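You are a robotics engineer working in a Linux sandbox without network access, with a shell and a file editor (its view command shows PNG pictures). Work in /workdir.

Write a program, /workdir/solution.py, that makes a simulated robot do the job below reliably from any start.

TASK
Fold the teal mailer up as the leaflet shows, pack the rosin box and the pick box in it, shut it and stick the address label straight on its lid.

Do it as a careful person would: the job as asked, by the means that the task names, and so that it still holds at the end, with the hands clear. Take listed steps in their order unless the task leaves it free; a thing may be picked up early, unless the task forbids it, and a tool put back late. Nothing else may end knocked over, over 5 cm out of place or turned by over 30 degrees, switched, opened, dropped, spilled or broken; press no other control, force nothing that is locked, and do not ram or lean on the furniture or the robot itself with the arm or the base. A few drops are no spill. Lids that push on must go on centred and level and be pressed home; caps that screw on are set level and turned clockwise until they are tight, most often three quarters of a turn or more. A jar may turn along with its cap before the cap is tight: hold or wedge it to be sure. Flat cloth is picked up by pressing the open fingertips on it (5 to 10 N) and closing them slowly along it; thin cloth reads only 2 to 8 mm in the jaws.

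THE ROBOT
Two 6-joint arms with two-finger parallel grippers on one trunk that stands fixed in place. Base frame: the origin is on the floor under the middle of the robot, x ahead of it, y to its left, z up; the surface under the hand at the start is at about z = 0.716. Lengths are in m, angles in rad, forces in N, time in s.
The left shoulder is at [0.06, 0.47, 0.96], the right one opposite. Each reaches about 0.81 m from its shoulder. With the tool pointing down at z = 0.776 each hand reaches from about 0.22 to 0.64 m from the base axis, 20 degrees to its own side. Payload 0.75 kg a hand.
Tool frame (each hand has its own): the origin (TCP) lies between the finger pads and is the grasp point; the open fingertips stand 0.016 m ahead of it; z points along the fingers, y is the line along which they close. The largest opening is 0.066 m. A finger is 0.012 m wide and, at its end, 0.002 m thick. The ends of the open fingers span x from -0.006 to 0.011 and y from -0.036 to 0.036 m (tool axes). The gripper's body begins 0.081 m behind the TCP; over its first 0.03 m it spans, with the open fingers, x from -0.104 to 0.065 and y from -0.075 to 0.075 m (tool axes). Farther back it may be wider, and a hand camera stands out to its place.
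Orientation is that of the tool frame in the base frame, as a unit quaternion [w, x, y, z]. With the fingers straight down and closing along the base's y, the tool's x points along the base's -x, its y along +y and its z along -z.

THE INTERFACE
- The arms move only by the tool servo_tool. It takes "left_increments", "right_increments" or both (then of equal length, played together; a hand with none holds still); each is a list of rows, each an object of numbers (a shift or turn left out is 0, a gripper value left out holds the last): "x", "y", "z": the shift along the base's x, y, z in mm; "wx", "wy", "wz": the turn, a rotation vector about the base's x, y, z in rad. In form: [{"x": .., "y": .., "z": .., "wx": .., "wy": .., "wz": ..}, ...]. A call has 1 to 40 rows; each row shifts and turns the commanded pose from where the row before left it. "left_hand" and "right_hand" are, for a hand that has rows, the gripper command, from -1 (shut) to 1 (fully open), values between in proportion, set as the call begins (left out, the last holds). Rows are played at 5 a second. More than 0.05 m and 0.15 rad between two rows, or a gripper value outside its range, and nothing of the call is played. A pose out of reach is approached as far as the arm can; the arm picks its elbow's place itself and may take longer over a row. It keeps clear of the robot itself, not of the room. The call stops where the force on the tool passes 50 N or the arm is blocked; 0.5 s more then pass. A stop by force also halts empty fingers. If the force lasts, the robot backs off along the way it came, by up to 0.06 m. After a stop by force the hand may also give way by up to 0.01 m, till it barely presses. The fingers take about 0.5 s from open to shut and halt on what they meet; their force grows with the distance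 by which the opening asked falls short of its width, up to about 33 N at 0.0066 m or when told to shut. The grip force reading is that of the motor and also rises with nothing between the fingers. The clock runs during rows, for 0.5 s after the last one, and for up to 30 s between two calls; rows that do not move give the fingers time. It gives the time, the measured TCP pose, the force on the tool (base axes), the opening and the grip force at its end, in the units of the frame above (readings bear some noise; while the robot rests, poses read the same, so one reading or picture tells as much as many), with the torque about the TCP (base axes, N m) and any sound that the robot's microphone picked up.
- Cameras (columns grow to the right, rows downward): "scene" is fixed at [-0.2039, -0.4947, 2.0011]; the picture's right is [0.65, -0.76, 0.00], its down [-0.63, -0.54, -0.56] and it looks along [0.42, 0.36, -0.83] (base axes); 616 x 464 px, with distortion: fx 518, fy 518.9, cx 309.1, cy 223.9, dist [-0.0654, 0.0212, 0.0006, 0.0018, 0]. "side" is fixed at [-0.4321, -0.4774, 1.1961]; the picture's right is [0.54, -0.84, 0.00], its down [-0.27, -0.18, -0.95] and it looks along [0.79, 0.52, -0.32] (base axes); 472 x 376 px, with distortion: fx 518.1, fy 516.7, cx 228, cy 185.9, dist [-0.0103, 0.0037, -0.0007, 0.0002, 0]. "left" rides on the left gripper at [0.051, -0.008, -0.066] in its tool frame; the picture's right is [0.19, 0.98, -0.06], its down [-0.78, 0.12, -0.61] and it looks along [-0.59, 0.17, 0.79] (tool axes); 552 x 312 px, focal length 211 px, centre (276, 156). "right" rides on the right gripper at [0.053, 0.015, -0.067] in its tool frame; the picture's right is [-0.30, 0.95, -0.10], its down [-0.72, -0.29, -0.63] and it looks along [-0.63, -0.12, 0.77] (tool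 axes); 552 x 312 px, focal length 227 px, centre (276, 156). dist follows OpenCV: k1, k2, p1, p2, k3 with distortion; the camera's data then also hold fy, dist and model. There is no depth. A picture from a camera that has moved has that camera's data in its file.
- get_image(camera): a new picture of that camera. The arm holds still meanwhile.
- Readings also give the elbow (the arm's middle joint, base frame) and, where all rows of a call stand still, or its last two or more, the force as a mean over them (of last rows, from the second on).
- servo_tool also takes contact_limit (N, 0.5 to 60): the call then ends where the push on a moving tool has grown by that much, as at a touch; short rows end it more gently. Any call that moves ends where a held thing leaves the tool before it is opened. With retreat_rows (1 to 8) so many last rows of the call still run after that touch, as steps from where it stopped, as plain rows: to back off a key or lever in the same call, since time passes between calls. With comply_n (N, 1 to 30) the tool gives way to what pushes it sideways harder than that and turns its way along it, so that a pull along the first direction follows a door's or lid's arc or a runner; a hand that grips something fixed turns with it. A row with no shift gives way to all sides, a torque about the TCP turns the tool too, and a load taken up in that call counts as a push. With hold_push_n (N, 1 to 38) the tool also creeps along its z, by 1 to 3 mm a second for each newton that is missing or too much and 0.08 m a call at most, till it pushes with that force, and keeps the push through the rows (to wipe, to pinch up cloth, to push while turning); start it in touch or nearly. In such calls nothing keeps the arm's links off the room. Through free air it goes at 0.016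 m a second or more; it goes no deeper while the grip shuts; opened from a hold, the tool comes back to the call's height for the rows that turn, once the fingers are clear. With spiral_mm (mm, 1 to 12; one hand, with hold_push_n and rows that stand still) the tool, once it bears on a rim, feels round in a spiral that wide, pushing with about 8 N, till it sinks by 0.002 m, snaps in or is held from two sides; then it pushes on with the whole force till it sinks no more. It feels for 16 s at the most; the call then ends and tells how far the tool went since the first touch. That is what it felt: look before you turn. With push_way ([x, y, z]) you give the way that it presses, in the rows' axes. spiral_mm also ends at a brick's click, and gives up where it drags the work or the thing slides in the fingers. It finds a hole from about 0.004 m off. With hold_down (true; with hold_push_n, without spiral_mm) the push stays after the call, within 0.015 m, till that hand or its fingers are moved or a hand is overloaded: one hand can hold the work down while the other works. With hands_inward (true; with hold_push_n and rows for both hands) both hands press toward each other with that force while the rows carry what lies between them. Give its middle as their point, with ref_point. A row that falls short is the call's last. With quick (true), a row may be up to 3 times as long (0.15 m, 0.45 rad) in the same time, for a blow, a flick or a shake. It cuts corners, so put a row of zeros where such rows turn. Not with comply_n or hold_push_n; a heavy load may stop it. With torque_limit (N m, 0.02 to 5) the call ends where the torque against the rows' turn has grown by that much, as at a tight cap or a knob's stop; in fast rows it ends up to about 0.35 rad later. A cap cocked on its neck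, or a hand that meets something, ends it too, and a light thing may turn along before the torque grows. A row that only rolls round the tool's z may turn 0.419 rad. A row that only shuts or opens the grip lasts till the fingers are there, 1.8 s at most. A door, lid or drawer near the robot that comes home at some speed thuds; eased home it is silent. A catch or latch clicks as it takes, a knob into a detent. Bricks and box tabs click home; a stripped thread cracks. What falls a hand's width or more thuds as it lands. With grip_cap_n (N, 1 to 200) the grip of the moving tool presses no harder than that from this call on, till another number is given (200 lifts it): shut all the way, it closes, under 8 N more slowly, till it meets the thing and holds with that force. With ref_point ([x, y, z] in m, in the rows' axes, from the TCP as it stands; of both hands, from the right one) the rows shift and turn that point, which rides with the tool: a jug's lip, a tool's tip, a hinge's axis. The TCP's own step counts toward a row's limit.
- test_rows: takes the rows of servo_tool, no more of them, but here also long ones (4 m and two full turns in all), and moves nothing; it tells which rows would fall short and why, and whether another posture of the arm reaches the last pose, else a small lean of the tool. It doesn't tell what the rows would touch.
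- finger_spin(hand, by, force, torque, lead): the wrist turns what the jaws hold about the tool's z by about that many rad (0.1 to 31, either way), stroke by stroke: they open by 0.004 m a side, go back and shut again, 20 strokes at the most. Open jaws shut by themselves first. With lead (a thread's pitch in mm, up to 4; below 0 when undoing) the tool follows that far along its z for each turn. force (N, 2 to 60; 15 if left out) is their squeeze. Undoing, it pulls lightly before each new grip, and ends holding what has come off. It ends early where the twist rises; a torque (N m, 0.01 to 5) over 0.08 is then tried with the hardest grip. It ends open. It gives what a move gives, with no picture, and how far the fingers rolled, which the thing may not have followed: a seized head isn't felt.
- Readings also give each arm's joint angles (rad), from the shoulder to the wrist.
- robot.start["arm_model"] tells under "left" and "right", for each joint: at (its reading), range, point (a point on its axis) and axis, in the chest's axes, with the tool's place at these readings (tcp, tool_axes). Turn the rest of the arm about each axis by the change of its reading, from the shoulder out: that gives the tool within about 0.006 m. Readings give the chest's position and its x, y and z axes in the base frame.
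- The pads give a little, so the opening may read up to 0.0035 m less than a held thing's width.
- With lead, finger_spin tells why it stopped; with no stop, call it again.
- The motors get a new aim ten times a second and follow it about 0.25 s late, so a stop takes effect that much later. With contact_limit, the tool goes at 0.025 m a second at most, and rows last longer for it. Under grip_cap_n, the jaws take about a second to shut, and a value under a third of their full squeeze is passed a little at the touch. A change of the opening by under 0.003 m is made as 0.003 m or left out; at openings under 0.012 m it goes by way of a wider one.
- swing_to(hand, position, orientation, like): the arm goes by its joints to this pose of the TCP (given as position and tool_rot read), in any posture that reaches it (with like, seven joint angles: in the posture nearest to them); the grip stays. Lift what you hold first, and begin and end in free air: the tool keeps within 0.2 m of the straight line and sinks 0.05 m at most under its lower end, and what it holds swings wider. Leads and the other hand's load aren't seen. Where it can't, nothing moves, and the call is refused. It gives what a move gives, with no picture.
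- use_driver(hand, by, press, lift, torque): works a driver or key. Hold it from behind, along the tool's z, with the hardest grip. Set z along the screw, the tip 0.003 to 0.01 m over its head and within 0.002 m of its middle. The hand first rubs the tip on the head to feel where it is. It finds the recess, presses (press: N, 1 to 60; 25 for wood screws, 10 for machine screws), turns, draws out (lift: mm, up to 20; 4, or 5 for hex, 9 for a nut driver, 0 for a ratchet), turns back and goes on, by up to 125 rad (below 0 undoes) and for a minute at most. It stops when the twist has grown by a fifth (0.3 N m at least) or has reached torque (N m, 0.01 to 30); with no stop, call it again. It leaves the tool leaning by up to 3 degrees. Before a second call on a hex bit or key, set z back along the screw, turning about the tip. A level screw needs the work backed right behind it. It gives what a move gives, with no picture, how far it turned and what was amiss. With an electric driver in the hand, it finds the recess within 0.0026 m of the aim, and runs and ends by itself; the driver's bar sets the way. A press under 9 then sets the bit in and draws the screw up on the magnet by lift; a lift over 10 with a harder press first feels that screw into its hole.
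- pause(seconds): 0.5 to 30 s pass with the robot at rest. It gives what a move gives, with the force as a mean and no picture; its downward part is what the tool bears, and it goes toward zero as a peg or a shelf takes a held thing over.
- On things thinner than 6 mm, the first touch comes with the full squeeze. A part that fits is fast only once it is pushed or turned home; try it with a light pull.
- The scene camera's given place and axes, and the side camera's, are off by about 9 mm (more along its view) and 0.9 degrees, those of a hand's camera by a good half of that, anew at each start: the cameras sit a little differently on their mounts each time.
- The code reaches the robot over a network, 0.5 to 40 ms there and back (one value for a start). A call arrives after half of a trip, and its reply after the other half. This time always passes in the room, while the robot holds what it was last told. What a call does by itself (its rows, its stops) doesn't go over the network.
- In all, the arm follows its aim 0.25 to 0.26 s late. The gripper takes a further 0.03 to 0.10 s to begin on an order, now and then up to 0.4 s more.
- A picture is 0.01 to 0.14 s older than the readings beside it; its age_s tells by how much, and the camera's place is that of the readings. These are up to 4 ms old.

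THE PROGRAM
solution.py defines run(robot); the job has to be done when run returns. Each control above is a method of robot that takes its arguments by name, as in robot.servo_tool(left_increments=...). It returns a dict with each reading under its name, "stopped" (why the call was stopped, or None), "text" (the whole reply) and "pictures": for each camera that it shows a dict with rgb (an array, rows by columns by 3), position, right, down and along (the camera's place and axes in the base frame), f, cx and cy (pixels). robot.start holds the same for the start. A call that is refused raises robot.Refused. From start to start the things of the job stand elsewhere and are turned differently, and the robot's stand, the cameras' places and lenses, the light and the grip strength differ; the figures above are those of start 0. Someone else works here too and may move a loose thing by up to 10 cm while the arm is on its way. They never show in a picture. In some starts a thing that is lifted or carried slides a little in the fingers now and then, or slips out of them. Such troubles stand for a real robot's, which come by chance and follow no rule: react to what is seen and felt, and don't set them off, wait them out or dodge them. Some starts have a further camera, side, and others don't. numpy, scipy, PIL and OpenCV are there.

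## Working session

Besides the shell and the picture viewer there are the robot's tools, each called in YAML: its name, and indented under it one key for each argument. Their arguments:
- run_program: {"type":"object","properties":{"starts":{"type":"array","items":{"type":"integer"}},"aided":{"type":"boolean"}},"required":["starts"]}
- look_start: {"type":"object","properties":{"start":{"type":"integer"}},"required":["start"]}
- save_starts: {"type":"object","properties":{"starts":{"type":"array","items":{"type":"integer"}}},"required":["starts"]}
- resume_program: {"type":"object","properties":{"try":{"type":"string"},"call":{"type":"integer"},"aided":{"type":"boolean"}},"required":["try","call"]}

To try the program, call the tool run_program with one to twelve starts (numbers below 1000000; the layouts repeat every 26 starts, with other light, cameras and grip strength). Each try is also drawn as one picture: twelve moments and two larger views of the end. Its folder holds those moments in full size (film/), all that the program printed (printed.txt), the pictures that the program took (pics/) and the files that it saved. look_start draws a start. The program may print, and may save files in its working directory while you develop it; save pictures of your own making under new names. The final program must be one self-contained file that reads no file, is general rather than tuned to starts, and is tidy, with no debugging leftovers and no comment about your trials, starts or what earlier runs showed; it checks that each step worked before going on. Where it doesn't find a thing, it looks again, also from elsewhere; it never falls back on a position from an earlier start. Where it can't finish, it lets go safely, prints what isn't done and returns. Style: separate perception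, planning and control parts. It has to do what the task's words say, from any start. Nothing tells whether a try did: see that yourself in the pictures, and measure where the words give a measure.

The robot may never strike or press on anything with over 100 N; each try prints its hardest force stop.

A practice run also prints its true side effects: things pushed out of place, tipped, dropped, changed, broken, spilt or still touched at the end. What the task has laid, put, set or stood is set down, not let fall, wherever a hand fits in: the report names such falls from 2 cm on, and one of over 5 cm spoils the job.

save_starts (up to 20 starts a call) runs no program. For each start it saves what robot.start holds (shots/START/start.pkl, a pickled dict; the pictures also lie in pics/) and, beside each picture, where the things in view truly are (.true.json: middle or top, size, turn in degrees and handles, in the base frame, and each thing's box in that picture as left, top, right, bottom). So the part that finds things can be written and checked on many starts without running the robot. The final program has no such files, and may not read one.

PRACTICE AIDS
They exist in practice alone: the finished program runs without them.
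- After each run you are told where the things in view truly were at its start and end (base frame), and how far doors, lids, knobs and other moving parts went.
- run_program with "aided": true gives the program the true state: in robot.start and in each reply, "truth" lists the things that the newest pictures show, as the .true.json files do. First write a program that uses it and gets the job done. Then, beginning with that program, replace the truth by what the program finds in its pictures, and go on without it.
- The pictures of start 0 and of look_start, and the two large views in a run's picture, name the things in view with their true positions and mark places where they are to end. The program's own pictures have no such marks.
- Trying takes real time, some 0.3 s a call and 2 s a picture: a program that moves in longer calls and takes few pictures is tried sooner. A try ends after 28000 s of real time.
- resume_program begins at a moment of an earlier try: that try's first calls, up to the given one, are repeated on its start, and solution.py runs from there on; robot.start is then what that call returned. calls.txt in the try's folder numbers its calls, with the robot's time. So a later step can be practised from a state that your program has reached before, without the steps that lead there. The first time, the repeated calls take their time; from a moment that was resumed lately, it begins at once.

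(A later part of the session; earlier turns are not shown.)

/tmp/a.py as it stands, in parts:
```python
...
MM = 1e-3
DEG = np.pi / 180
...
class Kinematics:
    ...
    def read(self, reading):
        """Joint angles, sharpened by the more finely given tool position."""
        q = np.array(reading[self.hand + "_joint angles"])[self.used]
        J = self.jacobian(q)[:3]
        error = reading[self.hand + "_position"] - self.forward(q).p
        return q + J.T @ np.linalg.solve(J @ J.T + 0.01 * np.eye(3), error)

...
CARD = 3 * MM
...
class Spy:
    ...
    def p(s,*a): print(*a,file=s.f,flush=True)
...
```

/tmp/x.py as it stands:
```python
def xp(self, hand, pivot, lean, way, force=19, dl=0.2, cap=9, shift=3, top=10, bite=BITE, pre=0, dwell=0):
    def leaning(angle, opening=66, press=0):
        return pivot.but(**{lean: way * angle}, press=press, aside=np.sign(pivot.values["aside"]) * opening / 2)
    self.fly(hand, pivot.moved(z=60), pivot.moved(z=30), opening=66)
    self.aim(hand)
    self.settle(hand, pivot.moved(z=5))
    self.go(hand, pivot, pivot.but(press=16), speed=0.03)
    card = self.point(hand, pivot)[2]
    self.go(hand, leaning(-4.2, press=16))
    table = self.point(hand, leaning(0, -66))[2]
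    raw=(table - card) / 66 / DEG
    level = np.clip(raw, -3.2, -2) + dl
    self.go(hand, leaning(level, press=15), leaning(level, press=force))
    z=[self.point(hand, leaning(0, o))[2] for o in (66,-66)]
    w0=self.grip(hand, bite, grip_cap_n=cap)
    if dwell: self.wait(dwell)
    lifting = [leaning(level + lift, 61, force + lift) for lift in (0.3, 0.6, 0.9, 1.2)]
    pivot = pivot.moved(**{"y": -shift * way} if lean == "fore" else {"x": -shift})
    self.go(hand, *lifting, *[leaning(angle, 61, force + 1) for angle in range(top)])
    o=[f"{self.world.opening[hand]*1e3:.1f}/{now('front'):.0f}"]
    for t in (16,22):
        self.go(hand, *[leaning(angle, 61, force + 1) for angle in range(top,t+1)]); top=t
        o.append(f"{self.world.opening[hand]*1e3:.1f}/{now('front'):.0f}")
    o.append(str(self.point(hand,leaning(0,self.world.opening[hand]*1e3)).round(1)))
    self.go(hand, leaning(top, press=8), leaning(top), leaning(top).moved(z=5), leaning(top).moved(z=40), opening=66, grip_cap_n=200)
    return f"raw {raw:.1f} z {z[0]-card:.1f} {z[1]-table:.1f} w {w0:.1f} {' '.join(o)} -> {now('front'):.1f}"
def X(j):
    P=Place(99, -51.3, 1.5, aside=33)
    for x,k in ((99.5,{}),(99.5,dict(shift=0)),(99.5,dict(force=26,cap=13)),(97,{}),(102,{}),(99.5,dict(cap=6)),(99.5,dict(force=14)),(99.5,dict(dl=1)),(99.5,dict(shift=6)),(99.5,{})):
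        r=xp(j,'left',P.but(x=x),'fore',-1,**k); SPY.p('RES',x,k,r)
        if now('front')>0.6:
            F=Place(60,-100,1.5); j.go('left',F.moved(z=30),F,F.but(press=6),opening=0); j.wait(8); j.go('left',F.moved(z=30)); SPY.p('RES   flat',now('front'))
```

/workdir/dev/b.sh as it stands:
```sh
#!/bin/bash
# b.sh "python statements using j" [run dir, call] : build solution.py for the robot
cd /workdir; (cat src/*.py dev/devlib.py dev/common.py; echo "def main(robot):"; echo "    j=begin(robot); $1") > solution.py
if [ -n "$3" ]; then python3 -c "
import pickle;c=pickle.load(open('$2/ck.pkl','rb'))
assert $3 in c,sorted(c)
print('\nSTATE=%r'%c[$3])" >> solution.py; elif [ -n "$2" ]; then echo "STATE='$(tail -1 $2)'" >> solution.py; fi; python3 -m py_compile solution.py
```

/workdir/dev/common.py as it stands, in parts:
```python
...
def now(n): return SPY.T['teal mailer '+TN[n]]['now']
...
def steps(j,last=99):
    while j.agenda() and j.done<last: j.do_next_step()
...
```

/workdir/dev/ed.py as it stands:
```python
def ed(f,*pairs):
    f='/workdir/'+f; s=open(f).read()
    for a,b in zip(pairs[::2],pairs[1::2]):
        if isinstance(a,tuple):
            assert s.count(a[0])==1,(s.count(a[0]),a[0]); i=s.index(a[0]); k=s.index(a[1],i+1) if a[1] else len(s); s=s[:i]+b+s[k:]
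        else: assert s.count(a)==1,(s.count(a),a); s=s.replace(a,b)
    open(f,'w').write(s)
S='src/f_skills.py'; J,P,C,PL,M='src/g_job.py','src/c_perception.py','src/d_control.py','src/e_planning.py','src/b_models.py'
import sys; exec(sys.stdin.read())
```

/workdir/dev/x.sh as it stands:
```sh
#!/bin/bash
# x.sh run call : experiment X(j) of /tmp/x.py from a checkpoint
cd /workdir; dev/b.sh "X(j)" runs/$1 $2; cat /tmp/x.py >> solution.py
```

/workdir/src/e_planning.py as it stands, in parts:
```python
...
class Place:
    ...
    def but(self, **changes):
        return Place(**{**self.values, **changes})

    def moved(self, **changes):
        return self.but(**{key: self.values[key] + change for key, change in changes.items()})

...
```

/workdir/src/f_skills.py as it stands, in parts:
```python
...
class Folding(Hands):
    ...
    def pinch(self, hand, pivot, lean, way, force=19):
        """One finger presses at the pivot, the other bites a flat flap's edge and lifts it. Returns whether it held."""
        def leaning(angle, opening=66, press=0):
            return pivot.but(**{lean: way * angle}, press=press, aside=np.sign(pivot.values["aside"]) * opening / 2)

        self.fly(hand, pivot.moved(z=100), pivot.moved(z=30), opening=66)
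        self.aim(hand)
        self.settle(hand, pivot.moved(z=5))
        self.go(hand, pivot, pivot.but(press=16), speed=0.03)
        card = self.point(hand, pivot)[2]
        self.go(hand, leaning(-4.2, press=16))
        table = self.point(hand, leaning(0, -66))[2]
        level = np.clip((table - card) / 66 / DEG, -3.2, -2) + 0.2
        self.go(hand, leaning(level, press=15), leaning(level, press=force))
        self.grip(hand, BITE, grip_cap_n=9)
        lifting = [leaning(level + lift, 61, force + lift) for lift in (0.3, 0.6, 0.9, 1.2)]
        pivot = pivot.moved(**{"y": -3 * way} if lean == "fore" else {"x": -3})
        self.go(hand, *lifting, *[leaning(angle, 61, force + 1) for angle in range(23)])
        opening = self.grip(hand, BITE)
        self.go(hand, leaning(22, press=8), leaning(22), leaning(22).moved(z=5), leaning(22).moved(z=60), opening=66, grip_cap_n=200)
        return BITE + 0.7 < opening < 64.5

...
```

resume_program:
  try: "089_start50"
  call: 177
  aided: true

```text
start 50: the program ran to its end; ended at 666 s after 161 calls; force stops 0; side effects: none; picture: runs/092_start50/film.png
truly, at the start (base frame, m): teal mailer middle [0.315, -0.035, 0.729], turned -116.0 degrees; rosin box middle [0.33, 0.259, 0.738], turned -90.0 degrees; teal mailer inside top [0.319, -0.036, 0.73], turned -116.0 degrees; pick box middle [0.422, 0.28, 0.738], turned 9.0 degrees; address label middle [0.341, -0.385, 0.802], turned -74.0 degrees; teal mailer right back ear middle [0.34, -0.174, 0.729], turned to 0.0 degrees (shut 90.0, open 0.0); teal mailer right lid wing middle [0.42, -0.204, 0.729], turned to 0.0 degrees (shut 90.0, open 0.0); teal mailer back wall middle [0.392, -0.073, 0.729], turned to -0.0 degrees (shut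 90.0, open 0.0); teal mailer lid middle [0.467, -0.11, 0.729], turned to -0.0 degrees (shut 90.0, open 0.0); teal mailer right outer wall middle [0.259, -0.146, 0.729], turned to -0.0 degrees (shut 90.0, open 0.0); teal mailer right wall top middle [0.244, -0.178, 0.729], turned to 0.0 degrees (shut 90.0, open 0.0); label feeder middle [0.38, -0.374, 0.765], turned -74.0 degrees; teal mailer right inner wall middle [0.228, -0.208, 0.729], turned to 0.0 degrees (shut 90.0, open 0.0); teal mailer tuck flap middle [0.539, -0.146, 0.729], turned to -0.0 degrees (shut 90.0, open 0.0); teal mailer left inner wall middle [0.402, 0.139, 0.729], turned to 0.0 degrees (shut 90.0, open 0.0); teal mailer right front ear middle [0.189, -0.099, 0.729], turned to -0.0 degrees (shut 90.0, open 0.0)
truly, at the end (base frame, m): teal mailer middle [0.418, -0.003, 0.729], turned -90.0 degrees; rosin box middle [0.266, 0.331, 0.738], turned -92.0 degrees; teal mailer inside top [0.422, -0.003, 0.73], turned -90.0 degrees; pick box middle [0.448, 0.33, 0.738], turned 8.0 degrees; address label middle [0.341, -0.385, 0.802], turned -74.0 degrees; teal mailer left front ear middle [0.335, 0.11, 0.737], turned to 1.1 degrees (shut 90.0, open 0.0); teal mailer front wall middle [0.334, -0.003, 0.736], turned to 13.8 degrees (shut 90.0, open 0.0); teal mailer left outer wall middle [0.419, 0.122, 0.729], turned to 0.1 degrees (shut 90.0, open 0.0); teal mailer left wall top middle [0.419, 0.156, 0.729], turned to 0.2 degrees (shut 90.0, open 0.0); teal mailer left inner wall middle [0.419, 0.191, 0.729], turned to -0.1 degrees (shut 90.0, open 0.0); teal mailer right front ear middle [0.335, -0.117, 0.736], turned to 0.0 degrees (shut 90.0, open 0.0); teal mailer left back ear middle [0.496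, 0.11, 0.748], turned to 7.1 degrees (shut 90.0, open 0.0); teal mailer back wall middle [0.498, -0.004, 0.747], turned to 34.6 degrees (shut 90.0, open 0.0); teal mailer right inner wall middle [0.418, -0.198, 0.729], turned to -0.1 degrees (shut 90.0, open 0.0); label feeder middle [0.38, -0.374, 0.765], turned -74.0 degrees; teal mailer right wall top middle [0.418, -0.163, 0.729], turned to 0.0 degrees (shut 90.0, open 0.0)
truly, parts that move: teal mailer right back ear turns from 90 (shut) to 0 (open) degrees: 0 at the start, 0 to 0 on the way, 0 at the end; teal mailer right lid wing turns from 90 (shut) to 0 (open) degrees: 0 at the start, 0 to 0 on the way, 0 at the end; teal mailer back wall turns from 90 (shut) to 0 (open) degrees: -0 at the start, -0 to 39.5 on the way, 34.6 at the end; teal mailer lid turns from 90 (shut) to 0 (open) degrees: -0 at the start, -0 to -0 on the way, -0 at the end; teal mailer right outer wall turns from 90 (shut) to 0 (open) degrees: -0 at the start, -0 to -0 on the way, 0 at the end; teal mailer right wall top turns from 90 (shut) to 0 (open) degrees: 0 at the start, 0 to 0.1 on the way, 0 at the end; teal mailer right inner wall turns from 90 (shut) to 0 (open) degrees: 0 at the start, -0.1 to 0 on the way, -0.1 at the end; teal mailer tuck flap turns from 90 (shut) to 0 (open) degrees: -0 at the start, -0 to -0 on the way, -0 at the end
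```

```bash
cd /workdir && d=$(ls -d runs/* | tail -1); grep -E "RES|TROU|EXC" $d/log.txt | cut -c1-150
```

```text
RES 99.5 {} raw -2.9 z -1.1 -0.4 w 60.8 60.2/11 60.2/17 59.8/23 [100.  -50.8   1.7] -> 5.0
RES   flat 4.4
RES 99.5 {'shift': 0} raw -2.2 z 0.1 0.5 w 60.8 60.5/16 60.2/22 59.8/28 [100.6 -53.1   1.5] -> 8.4
RES   flat 7.0
RES 99.5 {'force': 26, 'cap': 13} raw -2.8 z -0.8 -0.1 w 59.2 58.6/19 58.2/25 58.2/28 [ 98.7 -51.7   1.5] -> 9.5
RES   flat 8.0
RES 97 {} raw -2.6 z -0.4 0.1 w 60.8 57.6/19 57.3/24 57.6/25 [ 96.1 -53.1   1.6] -> 9.9
RES   flat 8.0
RES 102 {} raw -2.7 z -0.6 -0.1 w 61.4 60.8/20 60.2/27 59.8/33 [101.8 -49.9   1.8] -> 11.8
RES   flat 9.8
RES 99.5 {'cap': 6} raw -2.7 z -0.6 -0.1 w 59.8 59.2/22 58.9/29 58.6/35 [ 99.7 -50.1   1.5] -> 13.5
RES   flat 11.1
RES 99.5 {'force': 14} raw -2.7 z -0.4 0.2 w 57.9 57.6/23 57.3/30 57.3/35 [ 99.3 -52.3   1.9] -> 14.5
RES   flat 11.9
RES 99.5 {'dl': 1} raw -2.6 z -0.3 1.1 w 60.8 60.2/24 59.8/30 59.5/36 [ 99.7 -50.    1.6] -> 15.4
RES   flat 12.5
RES 99.5 {'shift': 6} raw -2.9 z -0.9 -0.3 w 59.5 59.2/25 58.6/32 58.2/38 [100.4 -48.8   1.7] -> 16.3
RES   flat 13.3
RES 99.5 {} raw -2.2 z -0.1 0.5 w 59.5 58.9/25 58.6/32 58.2/38 [100.8 -50.9   1.8] -> 17.0
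RES   flat 13.8
```

```bash
cd /workdir && head -14 runs/092_start50/log.txt | cut -c1-130; head -12 runs/091_start50/log.txt | cut -c1-130; sed -n 183,190p runs/090_start50/calls.txt | cut -c1-200; sed -n 5,12p runs/090_start50/calls.txt | cut -c1-200
```

```text
178 L -105,-87,27 e-5,-3,-4 w65.9 | back=40 LBE=7 LW=-1? M373,-2,729/-90 R266,331,738/-92 P448,330,738/8 A341,-385,802/-74
  see 727/876 727/876 err 0,1/-0.2
182 L -98,-83,7 e2,1,1 |
183 L -100,-85,7 |
184 L -101,-86,2 e-1,-1,1 F6,4,20 | back=39
185 L -104,-87,1 e-5,-3,2 | M372,1,729/-90
186 L -105,-88,0 e-5,-4,0 F1,0,22 |
187 L -105,-86,0 e-6,-2,0 F1,2,22 w60.8 | M370,1,729/-90
188 L -102,-83,6 e-3,-5,0 F-9,-7,24 w60.2 | front=11 LFE=4 M374,-1,729/-90
189 L -101,-80,10 e-1,-3,0 F-7,-6,24 | front=17 LFE=8 M376,-2,729/-89
190 L -100,-79,13 e0,-2,0 F-8,-8,24 | front=23 M377,-3,729/-89
191 L -98,-78,55 e1,1,1 w65.6 | front=5 M379,-4,729/-89
RES 99.5 {} raw -2.9 z -1.1 -0.4 w 60.8 60.2/11 60.2/17 59.8/23 [100.  -50.8   1.7] -> 5.0
192 L -61,-101,2 F-3,-1,17 w0.0 | front=3 M380,-4,732/-89/tilt3
178 L -104,-87,27 e-5,-3,-5 w65.9 | back=40 LBE=7 LW=-1? M373,-2,729/-90 R266,331,738/-92 P448,330,738/8 A341,-385,802/-74
  see 728/877 728/877 err 0,1/-0.2
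182 L -97,-84,8 e2,1,1 |
183 L -99,-86,6 |
184 L -100,-85,2 F4,2,22 | back=39
185 L -103,-87,1 e-4,-3,2 | M372,1,729/-90
186 L -103,-88,0 e-4,-3,0 F1,0,22 |
187 L -104,-86,0 e-5,-2,0 F0,2,25 w61.1 | M370,1,729/-90
188 L -101,-83,6 e-2,-5,0 F-8,-7,25 w60.5 | front=11 LFE=3 M374,-1,729/-90
189 L -101,-83,6 e-2,-4,0 F-8,-5,23 |
190 L -98,-81,48 w65.6 | LFE=1 M376,-2,729/-90
RES {} raw -2.7 z -0.9 -0.2 w 61.1 60.5 front 11 -> 0.1
183 351.4 s servo_tool
184 352.6 s servo_tool
185 353.9 s servo_tool
186 355.5 s servo_tool
187 361.9 s servo_tool
188 363.0 s servo_tool
189 365.2 s servo_tool
190 367.3 s servo_tool
5 4.2 s get_image
6 8.4 s servo_tool
7 8.4 s get_image
8 11.9 s servo_tool
9 11.9 s get_image
10 15.4 s servo_tool
11 15.4 s get_image
12 18.9 s servo_tool
```

```bash
cd /workdir && python3 - <<'E'
s=open('/tmp/x.py').read()
s=s.replace("for t in (16,22):","for t in ():").replace("pivot.moved(z=60), pivot.moved(z=30)","pivot.moved(z=100), pivot.moved(z=30)").replace("""{now('front'):.0f}"]""","""{now('front'):.0f}/{now('left front ear'):.0f}"]""")
s=s[:s.index('    for x,k in (')]+"""    for t in (12,12,12,13,13,14,14,15,16,18,20,23):
        r=xp(j,'left',P.but(x=99.5),'fore',-1,top=t); SPY.p('RES',t,r)
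"""
open('/tmp/x.py','w').write(s)
E
dev/x.sh 089_start50 177
```

```text
(no output)
```

resume_program:
  try: "089_start50"
  call: 177
  aided: true

```text
start 50: the program ran to its end; ended at 591 s after 146 calls; force stops 0; side effects: none; picture: runs/093_start50/film.png
truly, at the start (base frame, m): teal mailer middle [0.315, -0.035, 0.729], turned -116.0 degrees; rosin box middle [0.33, 0.259, 0.738], turned -90.0 degrees; teal mailer inside top [0.319, -0.036, 0.73], turned -116.0 degrees; pick box middle [0.422, 0.28, 0.738], turned 9.0 degrees; address label middle [0.341, -0.385, 0.802], turned -74.0 degrees; teal mailer right back ear middle [0.34, -0.174, 0.729], turned to 0.0 degrees (shut 90.0, open 0.0); teal mailer right lid wing middle [0.42, -0.204, 0.729], turned to 0.0 degrees (shut 90.0, open 0.0); teal mailer back wall middle [0.392, -0.073, 0.729], turned to -0.0 degrees (shut 90.0, open 0.0); teal mailer lid middle [0.467, -0.11, 0.729], turned to -0.0 degrees (shut 90.0, open 0.0); teal mailer right outer wall middle [0.259, -0.146, 0.729], turned to -0.0 degrees (shut 90.0, open 0.0); teal mailer right wall top middle [0.244, -0.178, 0.729], turned to 0.0 degrees (shut 90.0, open 0.0); label feeder middle [0.38, -0.374, 0.765], turned -74.0 degrees; teal mailer right inner wall middle [0.228, -0.208, 0.729], turned to 0.0 degrees (shut 90.0, open 0.0); teal mailer tuck flap middle [0.539, -0.146, 0.729], turned to -0.0 degrees (shut 90.0, open 0.0); teal mailer left inner wall middle [0.402, 0.139, 0.729], turned to 0.0 degrees (shut 90.0, open 0.0); teal mailer right front ear middle [0.189, -0.099, 0.729], turned to -0.0 degrees (shut 90.0, open 0.0)
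truly, at the end (base frame, m): teal mailer middle [0.428, -0.001, 0.729], turned -86.0 degrees; rosin box middle [0.266, 0.331, 0.738], turned -92.0 degrees; teal mailer inside top [0.432, 0.0, 0.73], turned -86.0 degrees; pick box middle [0.448, 0.33, 0.738], turned 8.0 degrees; address label middle [0.341, -0.385, 0.802], turned -74.0 degrees; teal mailer left front ear middle [0.336, 0.107, 0.729], turned to 0.2 degrees (shut 90.0, open 0.0); teal mailer left outer wall middle [0.419, 0.124, 0.729], turned to -0.0 degrees (shut 90.0, open 0.0); teal mailer left wall top middle [0.417, 0.159, 0.729], turned to 0.3 degrees (shut 90.0, open 0.0); teal mailer front wall middle [0.343, -0.007, 0.729], turned to 0.0 degrees (shut 90.0, open 0.0); teal mailer left inner wall middle [0.414, 0.193, 0.729], turned to 0.0 degrees (shut 90.0, open 0.0); teal mailer left back ear middle [0.496, 0.118, 0.75], turned to 7.2 degrees (shut 90.0, open 0.0); teal mailer back wall middle [0.507, 0.005, 0.749], turned to 38.8 degrees (shut 90.0, open 0.0); teal mailer right front ear middle [0.353, -0.12, 0.729], turned to -0.0 degrees (shut 90.0, open 0.0); label feeder middle [0.38, -0.374, 0.765], turned -74.0 degrees; teal mailer left lid wing middle [0.565, 0.115, 0.801], turned to -1.2 degrees (shut 90.0, open 0.0); teal mailer right inner wall middle [0.442, -0.194, 0.729], turned to -0.0 degrees (shut 90.0, open 0.0)
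truly, parts that move: teal mailer right back ear turns from 90 (shut) to 0 (open) degrees: 0 at the start, 0 to 0 on the way, 0 at the end; teal mailer right lid wing turns from 90 (shut) to 0 (open) degrees: 0 at the start, 0 to 0 on the way, 0 at the end; teal mailer back wall turns from 90 (shut) to 0 (open) degrees: -0 at the start, -0 to 39.5 on the way, 38.8 at the end; teal mailer lid turns from 90 (shut) to 0 (open) degrees: -0 at the start, -0 to -0 on the way, -0 at the end; teal mailer right outer wall turns from 90 (shut) to 0 (open) degrees: -0 at the start, -0 to -0 on the way, -0 at the end; teal mailer right wall top turns from 90 (shut) to 0 (open) degrees: 0 at the start, 0 to 0.1 on the way, 0.1 at the end; teal mailer right inner wall turns from 90 (shut) to 0 (open) degrees: 0 at the start, 0 to 0 on the way, -0 at the end; teal mailer tuck flap turns from 90 (shut) to 0 (open) degrees: -0 at the start, -0 to -0 on the way, -0 at the end
```

```bash
cd /workdir && d=$(ls -d runs/* | tail -1); grep -E "RES|TROU|EXC" $d/log.txt | cut -c1-150
```

```text
RES 12 raw -2.7 z -0.6 -0.1 w 59.8 59.2/12/6 [101.9 -53.5   1.4] -> 0.0
RES 12 raw -2.8 z -0.7 -0.1 w 60.8 60.2/13/6 [101.2 -52.4   1.1] -> 0.1
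RES 12 raw -2.1 z -0.1 0.3 w 61.8 61.4/13/4 [101.6 -52.5   1.2] -> 0.1
RES 13 raw -2.5 z -0.6 0.2 w 61.1 60.5/14/6 [102.  -52.8   1.4] -> 0.1
RES 13 raw -2.1 z -0.1 0.4 w 62.4 58.9/0/1 [101.4 -51.6   1.4] -> 0.1
RES 14 raw -2.5 z -0.8 -0.2 w 61.8 61.1/15/7 [101.5 -50.8   1.3] -> 0.2
RES 14 raw -2.4 z -0.5 0.2 w 61.8 61.1/15/7 [102.  -51.7   1.2] -> 0.2
RES 15 raw -2.4 z -0.4 0.3 w 61.8 57.9/0/0 [102.7 -51.2   1.3] -> 0.1
RES 16 raw -2.2 z -0.3 0.4 w 63.7 56.3/0/1 [102.4 -50.9   1.4] -> 0.1
RES 18 raw -2.3 z -0.5 -0.1 w 62.4 57.9/0/0 [102.5 -50.3   1.6] -> 0.1
RES 20 raw -2.7 z -0.8 -0.1 w 61.4 57.3/0/0 [102.2 -50.5   1.5] -> 0.0
RES 23 raw -2.4 z -0.2 0.5 w 61.4 57.3/0/0 [101.9 -50.2   1.5] -> 0.0
```

```bash
cd /workdir && python3 - <<'E'
s=open('/tmp/x.py').read()
s=s[:s.index('    for t in (12')]+"""    for k in ({},dict(x=97),dict(cap=13,force=26),dict(shift=0),dict(dl=-.6),dict(cap=13),dict(force=26),dict(y=-52.5))*2:
        q=dict(k); r=xp(j,'left',P.but(x=q.pop('x',99.5),y=q.pop('y',-51.3)),'fore',-1,top=16,**q); SPY.p('RES',k,r)
"""
open('/tmp/x.py','w').write(s)
E
dev/x.sh 089_start50 177
```

```text
(no output)
```

resume_program:
  try: "089_start50"
  call: 177
  aided: true

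```text
start 50: the program ran to its end; ended at 628 s after 180 calls; force stops 0; side effects: none; picture: runs/094_start50/film.png
truly, at the start (base frame, m): teal mailer middle [0.315, -0.035, 0.729], turned -116.0 degrees; rosin box middle [0.33, 0.259, 0.738], turned -90.0 degrees; teal mailer inside top [0.319, -0.036, 0.73], turned -116.0 degrees; pick box middle [0.422, 0.28, 0.738], turned 9.0 degrees; address label middle [0.341, -0.385, 0.802], turned -74.0 degrees; teal mailer right back ear middle [0.34, -0.174, 0.729], turned to 0.0 degrees (shut 90.0, open 0.0); teal mailer right lid wing middle [0.42, -0.204, 0.729], turned to 0.0 degrees (shut 90.0, open 0.0); teal mailer back wall middle [0.392, -0.073, 0.729], turned to -0.0 degrees (shut 90.0, open 0.0); teal mailer lid middle [0.467, -0.11, 0.729], turned to -0.0 degrees (shut 90.0, open 0.0); teal mailer right outer wall middle [0.259, -0.146, 0.729], turned to -0.0 degrees (shut 90.0, open 0.0); teal mailer right wall top middle [0.244, -0.178, 0.729], turned to 0.0 degrees (shut 90.0, open 0.0); label feeder middle [0.38, -0.374, 0.765], turned -74.0 degrees; teal mailer right inner wall middle [0.228, -0.208, 0.729], turned to 0.0 degrees (shut 90.0, open 0.0); teal mailer tuck flap middle [0.539, -0.146, 0.729], turned to -0.0 degrees (shut 90.0, open 0.0); teal mailer left inner wall middle [0.402, 0.139, 0.729], turned to 0.0 degrees (shut 90.0, open 0.0); teal mailer right front ear middle [0.189, -0.099, 0.729], turned to -0.0 degrees (shut 90.0, open 0.0)
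truly, at the end (base frame, m): teal mailer middle [0.433, -0.003, 0.729], turned -82.0 degrees; rosin box middle [0.266, 0.331, 0.738], turned -92.0 degrees; teal mailer inside top [0.437, -0.002, 0.73], turned -82.0 degrees; pick box middle [0.448, 0.33, 0.738], turned 8.0 degrees; address label middle [0.341, -0.385, 0.802], turned -74.0 degrees; teal mailer left front ear middle [0.334, 0.098, 0.735], turned to 1.3 degrees (shut 90.0, open 0.0); teal mailer left outer wall middle [0.416, 0.121, 0.729], turned to -0.0 degrees (shut 90.0, open 0.0); teal mailer front wall middle [0.349, -0.015, 0.735], turned to 11.5 degrees (shut 90.0, open 0.0); teal mailer left wall top middle [0.411, 0.155, 0.729], turned to 0.3 degrees (shut 90.0, open 0.0); teal mailer left inner wall middle [0.406, 0.189, 0.729], turned to 0.0 degrees (shut 90.0, open 0.0); teal mailer left back ear middle [0.492, 0.12, 0.75], turned to 7.2 degrees (shut 90.0, open 0.0); teal mailer back wall middle [0.511, 0.008, 0.749], turned to 38.6 degrees (shut 90.0, open 0.0); teal mailer right front ear middle [0.366, -0.127, 0.735], turned to 0.0 degrees (shut 90.0, open 0.0); label feeder middle [0.38, -0.374, 0.765], turned -74.0 degrees; teal mailer left lid wing middle [0.562, 0.121, 0.8], turned to -1.2 degrees (shut 90.0, open 0.0); teal mailer right inner wall middle [0.459, -0.195, 0.729], turned to -0.1 degrees (shut 90.0, open 0.0)
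truly, parts that move: teal mailer right back ear turns from 90 (shut) to 0 (open) degrees: 0 at the start, 0 to 0 on the way, 0 at the end; teal mailer right lid wing turns from 90 (shut) to 0 (open) degrees: 0 at the start, 0 to 0 on the way, 0 at the end; teal mailer back wall turns from 90 (shut) to 0 (open) degrees: -0 at the start, -0 to 39.5 on the way, 38.6 at the end; teal mailer lid turns from 90 (shut) to 0 (open) degrees: -0 at the start, -0 to -0 on the way, -0 at the end; teal mailer right outer wall turns from 90 (shut) to 0 (open) degrees: -0 at the start, -0 to -0 on the way, -0 at the end; teal mailer right wall top turns from 90 (shut) to 0 (open) degrees: 0 at the start, 0 to 0.1 on the way, 0.1 at the end; teal mailer right inner wall turns from 90 (shut) to 0 (open) degrees: 0 at the start, -0.1 to 0 on the way, -0.1 at the end; teal mailer tuck flap turns from 90 (shut) to 0 (open) degrees: -0 at the start, -0 to -0 on the way, -0 at the end
```

```bash
cd /workdir && d=$(ls -d runs/* | tail -1); grep -E "RES|TROU|EXC" $d/log.txt | cut -c1-150
```

```text
RES {} raw -2.9 z -0.9 -0.4 w 59.8 58.9/16/7 [100.6 -52.3   1.5] -> 0.4
RES {'x': 97} raw -2.6 z -0.6 0.3 w 61.8 61.1/18/3 [ 98.1 -51.4   1.3] -> 1.8
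RES {'cap': 13, 'force': 26} raw -2.7 z -0.9 -0.1 w 60.8 60.2/19/6 [100.5 -51.9   1.2] -> 3.0
RES {'shift': 0} raw -2.6 z -0.6 0.0 w 61.4 60.8/20/4 [102.1 -54.6   0.9] -> 4.4
RES {'dl': -0.6} raw -2.8 z -0.4 -0.4 w 59.2 58.6/22/5 [100.7 -54.7   1.2] -> 5.5
RES {'cap': 13} raw -2.7 z -0.6 0.2 w 60.5 59.8/23/4 [101.3 -53.2   1.2] -> 6.4
RES {'force': 26} raw -2.9 z -1.1 -0.2 w 59.8 59.2/24/6 [101.3 -52.8   1.3] -> 7.2
RES {'y': -52.5} raw -2.4 z 0.0 0.7 w 59.8 59.2/24/5 [101.3 -53.9   1.3] -> 7.7
RES {} raw -2.5 z -0.4 0.2 w 61.4 60.5/25/4 [101.  -50.9   1.1] -> 8.4
RES {'x': 97} raw -3.1 z -0.8 0.2 w 59.8 58.9/26/2 [ 99.7 -52.8   1.2] -> 9.0
RES {'cap': 13, 'force': 26} raw -2.8 z -1.0 0.0 w 61.1 60.2/27/4 [102.3 -51.1   1.1] -> 9.5
RES {'shift': 0} raw -2.6 z -0.3 0.4 w 60.2 59.2/27/4 [103.1 -54.5   1. ] -> 9.9
RES {'dl': -0.6} raw -2.9 z -0.1 -0.1 w 58.2 57.9/28/2 [100.4 -54.3   1.1] -> 10.4
RES {'cap': 13} raw -2.7 z -0.4 0.2 w 60.2 59.2/28/4 [100.8 -52.5   1.1] -> 10.9
RES {'force': 26} raw -2.5 z -0.7 -0.1 w 60.2 59.5/29/2 [101.6 -52.    1.4] -> 11.3
RES {'y': -52.5} raw -2.4 z -0.1 0.8 w 59.5 58.9/29/2 [101.6 -54.4   1.6] -> 11.5
```

```bash
cd /workdir && python3 - <<'E'
s=open('/tmp/x.py').read()
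s=s[:s.index('    for k in (')]+"""    for k in (dict(x=103),dict(x=96),dict(x=103,cap=13,force=26),dict(x=103,dl=-.6),dict(x=103,shift=0))*4:
        q=dict(k); r=xp(j,'left',P.but(x=q.pop('x',99.5),y=q.pop('y',-51.3)),'fore',-1,top=14,**q); SPY.p('RES',k,r)
"""
open('/tmp/x.py','w').write(s)
E
dev/x.sh 089_start50 177
```

```text
(no output)
```

resume_program:
  try: "089_start50"
  call: 177
  aided: true

```text
start 50: the program ran to its end; ended at 734 s after 235 calls; force stops 0; side effects: none; picture: runs/095_start50/film.png
truly, at the start (base frame, m): teal mailer middle [0.315, -0.035, 0.729], turned -116.0 degrees; rosin box middle [0.33, 0.259, 0.738], turned -90.0 degrees; teal mailer inside top [0.319, -0.036, 0.73], turned -116.0 degrees; pick box middle [0.422, 0.28, 0.738], turned 9.0 degrees; address label middle [0.341, -0.385, 0.802], turned -74.0 degrees; teal mailer right back ear middle [0.34, -0.174, 0.729], turned to 0.0 degrees (shut 90.0, open 0.0); teal mailer right lid wing middle [0.42, -0.204, 0.729], turned to 0.0 degrees (shut 90.0, open 0.0); teal mailer back wall middle [0.392, -0.073, 0.729], turned to -0.0 degrees (shut 90.0, open 0.0); teal mailer lid middle [0.467, -0.11, 0.729], turned to -0.0 degrees (shut 90.0, open 0.0); teal mailer right outer wall middle [0.259, -0.146, 0.729], turned to -0.0 degrees (shut 90.0, open 0.0); teal mailer right wall top middle [0.244, -0.178, 0.729], turned to 0.0 degrees (shut 90.0, open 0.0); label feeder middle [0.38, -0.374, 0.765], turned -74.0 degrees; teal mailer right inner wall middle [0.228, -0.208, 0.729], turned to 0.0 degrees (shut 90.0, open 0.0); teal mailer tuck flap middle [0.539, -0.146, 0.729], turned to -0.0 degrees (shut 90.0, open 0.0); teal mailer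 left inner wall middle [0.402, 0.139, 0.729], turned to 0.0 degrees (shut 90.0, open 0.0); teal mailer right front ear middle [0.189, -0.099, 0.729], turned to -0.0 degrees (shut 90.0, open 0.0)
truly, at the end (base frame, m): teal mailer middle [0.434, 0.01, 0.729], turned -84.0 degrees; rosin box middle [0.266, 0.331, 0.738], turned -92.0 degrees; teal mailer inside top [0.438, 0.011, 0.73], turned -84.0 degrees; pick box middle [0.448, 0.33, 0.738], turned 8.0 degrees; address label middle [0.341, -0.385, 0.802], turned -74.0 degrees; teal mailer left front ear middle [0.339, 0.115, 0.732], turned to 0.3 degrees (shut 90.0, open 0.0); teal mailer left outer wall middle [0.421, 0.135, 0.729], turned to -0.0 degrees (shut 90.0, open 0.0); teal mailer left wall top middle [0.418, 0.169, 0.729], turned to 0.3 degrees (shut 90.0, open 0.0); teal mailer front wall middle [0.349, 0.002, 0.732], turned to 6.2 degrees (shut 90.0, open 0.0); teal mailer left inner wall middle [0.414, 0.203, 0.729], turned to 0.0 degrees (shut 90.0, open 0.0); teal mailer left back ear middle [0.498, 0.131, 0.75], turned to 7.2 degrees (shut 90.0, open 0.0); teal mailer back wall middle [0.512, 0.018, 0.749], turned to 38.4 degrees (shut 90.0, open 0.0); teal mailer right front ear middle [0.361, -0.111, 0.732], turned to -0.0 degrees (shut 90.0, open 0.0); label feeder middle [0.38, -0.374, 0.765], turned -74.0 degrees; teal mailer left lid wing middle [0.568, 0.129, 0.8], turned to -1.2 degrees (shut 90.0, open 0.0); teal mailer right inner wall middle [0.453, -0.183, 0.729], turned to -0.0 degrees (shut 90.0, open 0.0)
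truly, parts that move: teal mailer right back ear turns from 90 (shut) to 0 (open) degrees: 0 at the start, 0 to 0 on the way, 0 at the end; teal mailer right lid wing turns from 90 (shut) to 0 (open) degrees: 0 at the start, 0 to 0 on the way, 0 at the end; teal mailer back wall turns from 90 (shut) to 0 (open) degrees: -0 at the start, -0 to 39.5 on the way, 38.4 at the end; teal mailer lid turns from 90 (shut) to 0 (open) degrees: -0 at the start, -0 to -0 on the way, -0 at the end; teal mailer right outer wall turns from 90 (shut) to 0 (open) degrees: -0 at the start, -0 to -0 on the way, -0 at the end; teal mailer right wall top turns from 90 (shut) to 0 (open) degrees: 0 at the start, 0 to 0.1 on the way, 0.1 at the end; teal mailer right inner wall turns from 90 (shut) to 0 (open) degrees: 0 at the start, 0 to 0 on the way, -0 at the end; teal mailer tuck flap turns from 90 (shut) to 0 (open) degrees: -0 at the start, -0 to -0 on the way, -0 at the end
```

```bash
cd /workdir && d=$(ls -d runs/* | tail -1); grep -E "RES|TROU|EXC" $d/log.txt | cut -c1-150
```

```text
RES {'x': 103} raw -2.9 z -0.7 -0.2 w 60.5 59.8/14/8 [104.8 -52.6   1.4] -> 0.2
RES {'x': 96} raw -2.0 z 0.1 0.7 w 61.4 57.6/0/1 [ 97.4 -53.    1.8] -> 0.1
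RES {'x': 103, 'cap': 13, 'force': 26} raw -2.7 z -0.9 -0.3 w 60.8 60.2/14/9 [104.8 -52.    1.2] -> 0.1
RES {'x': 103, 'dl': -0.6} raw -2.0 z 0.0 -0.4 w 61.4 60.5/15/8 [104.4 -52.6   1.3] -> 0.1
RES {'x': 103, 'shift': 0} raw -2.5 z -0.5 -0.0 w 61.1 60.5/14/8 [105.8 -54.    1.3] -> 0.2
RES {'x': 103} raw -2.3 z -0.5 0.0 w 60.5 59.8/14/9 [105.  -52.5   1.1] -> 0.2
RES {'x': 96} raw -2.2 z -0.2 0.4 w 62.7 58.6/0/1 [ 98.1 -51.4   1.3] -> 0.1
RES {'x': 103, 'cap': 13, 'force': 26} raw -2.6 z -0.5 0.0 w 62.1 61.4/15/8 [105.8 -51.3   1.4] -> 0.0
RES {'x': 103, 'dl': -0.6} raw -2.4 z -0.6 -0.7 w 61.8 61.1/15/8 [105.4 -52.3   1.5] -> 0.4
RES {'x': 103, 'shift': 0} raw -2.1 z -0.2 0.3 w 61.8 61.1/15/7 [107.  -53.6   1.1] -> 0.8
RES {'x': 103} raw -2.3 z -0.3 0.4 w 60.8 60.2/15/6 [105.9 -52.4   1.3] -> 1.0
RES {'x': 96} raw -2.8 z -0.6 0.2 w 61.4 60.8/17/2 [ 99.  -52.1   1.4] -> 1.6
RES {'x': 103, 'cap': 13, 'force': 26} raw -2.4 z -0.5 0.1 w 62.4 61.4/17/7 [105.7 -51.4   1.2] -> 2.2
RES {'x': 103, 'dl': -0.6} raw -2.5 z -0.1 -0.3 w 63.0 62.1/18/6 [105.4 -52.    1.3] -> 3.0
RES {'x': 103, 'shift': 0} raw -2.7 z -0.6 -0.1 w 61.4 61.1/18/8 [107.6 -53.    1.1] -> 3.5
RES {'x': 103} raw -2.6 z -0.4 0.1 w 61.8 61.1/18/8 [106.5 -52.6   1.2] -> 4.0
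RES {'x': 96} raw -2.3 z -0.3 0.4 w 61.4 60.5/20/2 [ 99.9 -52.1   1. ] -> 4.9
RES {'x': 103, 'cap': 13, 'force': 26} raw -2.6 z -0.6 0.3 w 60.8 60.2/20/8 [106.1 -52.    1.2] -> 5.2
RES {'x': 103, 'dl': -0.6} raw -2.4 z -0.2 -0.3 w 61.4 60.5/21/7 [105.7 -52.2   1.1] -> 6.0
RES {'x': 103, 'shift': 0} raw -2.4 z -0.2 0.5 w 60.8 60.2/20/7 [107.3 -55.    1.1] -> 6.2
```

```bash
cd /workdir && python3 dev/ed.py <<'E'
ed(S,'''level = np.clip((table - card) / 66 / DEG, -3.2, -2) + 0.2''','''level = np.clip((table - card - CARD / MM) / 132 / DEG, -3, -2.2) - bias''',
'''def pinch(self, hand, pivot, lean, way, force=19):
        """One finger presses at the pivot, the other bites a flat flap's edge and lifts it. Returns whether it held."""''','''def pinch(self, bias, hand, pivot, lean, way, force=23):
        """One finger presses at the pivot, the other bites a flat flap's edge and lifts it. Returns whether it held.

        The hand leans onto the biting finger by bias degrees, so that it gets the whole edge.
        """''','for lift in (0.3, 0.6, 0.9, 1.2)]','for lift in np.arange(0.3, 2, 0.3)]',
'''        for _ in range(3):
            if self.pinch(*how):''','''        for bias in (0.4, 0.8, 0.6):
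            if self.pinch(bias, *how):''')
E
cp /tmp/x.py /tmp/x_pinch.py; cat > /tmp/x.py <<'E'

def X(j):
    steps(j,4)
E
dev/x.sh 089_start50 177
```

```text
(no output)
```

resume_program:
  try: "089_start50"
  call: 177
  aided: true

```text
start 50: the program ran to its end; ended at 624 s after 122 calls; force stops 0; side effects: none; picture: runs/096_start50/film.png
truly, at the start (base frame, m): teal mailer middle [0.315, -0.035, 0.729], turned -116.0 degrees; rosin box middle [0.33, 0.259, 0.738], turned -90.0 degrees; teal mailer inside top [0.319, -0.036, 0.73], turned -116.0 degrees; pick box middle [0.422, 0.28, 0.738], turned 9.0 degrees; address label middle [0.341, -0.385, 0.802], turned -74.0 degrees; teal mailer right back ear middle [0.34, -0.174, 0.729], turned to 0.0 degrees (shut 90.0, open 0.0); teal mailer right lid wing middle [0.42, -0.204, 0.729], turned to 0.0 degrees (shut 90.0, open 0.0); teal mailer back wall middle [0.392, -0.073, 0.729], turned to -0.0 degrees (shut 90.0, open 0.0); teal mailer lid middle [0.467, -0.11, 0.729], turned to -0.0 degrees (shut 90.0, open 0.0); teal mailer right outer wall middle [0.259, -0.146, 0.729], turned to -0.0 degrees (shut 90.0, open 0.0); teal mailer right wall top middle [0.244, -0.178, 0.729], turned to 0.0 degrees (shut 90.0, open 0.0); label feeder middle [0.38, -0.374, 0.765], turned -74.0 degrees; teal mailer right inner wall middle [0.228, -0.208, 0.729], turned to 0.0 degrees (shut 90.0, open 0.0); teal mailer tuck flap middle [0.539, -0.146, 0.729], turned to -0.0 degrees (shut 90.0, open 0.0); teal mailer left inner wall middle [0.402, 0.139, 0.729], turned to 0.0 degrees (shut 90.0, open 0.0); teal mailer right front ear middle [0.189, -0.099, 0.729], turned to -0.0 degrees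 (shut 90.0, open 0.0)
truly, at the end (base frame, m): teal mailer middle [0.401, -0.014, 0.729], turned -99.0 degrees; rosin box middle [0.266, 0.331, 0.738], turned -92.0 degrees; teal mailer inside top [0.405, -0.015, 0.73], turned -99.0 degrees; pick box middle [0.448, 0.33, 0.738], turned 8.0 degrees; address label middle [0.341, -0.385, 0.802], turned -74.0 degrees; teal mailer right front ear middle [0.324, -0.117, 0.759], turned to -13.5 degrees (shut 90.0, open 0.0); teal mailer left front ear middle [0.359, 0.107, 0.759], turned to -13.5 degrees (shut 90.0, open 0.0); teal mailer right inner wall middle [0.371, -0.206, 0.73], turned to -0.0 degrees (shut 90.0, open 0.0); teal mailer right lid wing middle [0.441, -0.127, 0.844], turned to 1.5 degrees (shut 90.0, open 0.0); teal mailer left inner wall middle [0.431, 0.178, 0.73], turned to -0.0 degrees (shut 90.0, open 0.0); teal mailer left lid wing middle [0.474, 0.081, 0.844], turned to -1.2 degrees (shut 90.0, open 0.0); teal mailer right wall top middle [0.376, -0.172, 0.729], turned to 1.0 degrees (shut 90.0, open 0.0); teal mailer left wall top middle [0.425, 0.144, 0.729], turned to 1.1 degrees (shut 90.0, open 0.0); teal mailer right outer wall middle [0.382, -0.138, 0.729], turned to -0.0 degrees (shut 90.0, open 0.0); teal mailer left outer wall middle [0.42, 0.109, 0.729], turned to 0.1 degrees (shut 90.0, open 0.0); label feeder middle [0.38, -0.374, 0.765], turned -74.0 degrees
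truly, parts that move: teal mailer right back ear turns from 90 (shut) to 0 (open) degrees: 0 at the start, -30.1 to 0 on the way, -14.4 at the end; teal mailer right lid wing turns from 90 (shut) to 0 (open) degrees: 0 at the start, 0 to 1.5 on the way, 1.5 at the end; teal mailer back wall turns from 90 (shut) to 0 (open) degrees: -0 at the start, -0 to 149 on the way, 87.9 at the end; teal mailer lid turns from 90 (shut) to 0 (open) degrees: -0 at the start, -0.4 to 1.5 on the way, 1.4 at the end; teal mailer right outer wall turns from 90 (shut) to 0 (open) degrees: -0 at the start, -0.1 to 0.1 on the way, -0 at the end; teal mailer right wall top turns from 90 (shut) to 0 (open) degrees: 0 at the start, 0 to 1 on the way, 1 at the end; teal mailer right inner wall turns from 90 (shut) to 0 (open) degrees: 0 at the start, 0 to 0 on the way, -0 at the end; teal mailer tuck flap turns from 90 (shut) to 0 (open) degrees: -0 at the start, -0 to 0.1 on the way, 0.1 at the end
```

```bash
cd /workdir && d=$(ls -d runs/* | tail -1); grep -E "^#|front=|TROU|EXC|reach|tight" $d/log.txt | cut -c1-150
```

```text
# 177 raise_front_wall left
# 177 pinch left fore
187 L -98,-78,12 F-6,-6,21 w56.6 | front=4 back=40 M376,-4,729/-90
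# 189 pinch left fore
200 L -98,-79,12 e1,-3,-1 F-6,-7,20 w58.6 | front=28 back=40 LFE=6 M382,-8,729/-90
202 L -98,-79,75 w65.6 | front=9 back=39 M384,-10,729/-90
212 L -51,-29,59 e4,-3,2 | front=74 back=40 M391,-11,729/-93
214 L -149,-47,111 e1,1,1 | front=41
216 R 7,13,104 e2,-2,-1 | front=40 M388,-13,729/-92
# 221 drag 370,0/-90
# 231 fold_back_wall right
# 250 fold_front_wall left
262 L 9,-6,49 e4,-3,2 | front=124 M374,-3,729/-91
263 L 12,12,40 e7,-2,15 F-1,-4,19 w42.9 | front=142 back=88 LFE=-9 RFE=-10 M381,-7,729/-93
265 L -98,-59,107 w43.8 | front=87 lid=1? RFE=-9
274 L 6,-5,46 e1,-3,-1 w44.2 | front=130
275 L 9,13,39 e4,0,14 F-2,-5,19 w43.2 | front=146 LFE=-18 RFE=-18 M391,-10,729/-95
277 L -99,-58,107 w43.8 | front=89 LFE=-13 RFE=-13
286 L 7,-3,48 | front=131
287 L 8,14,39 e3,1,14 F0,-2,16 w42.6 | front=146 LFE=-21 RFE=-21 M400,-14,729/-98
289 L -100,-59,107 w43.8 | front=89 LFE=-14 RFE=-14
```

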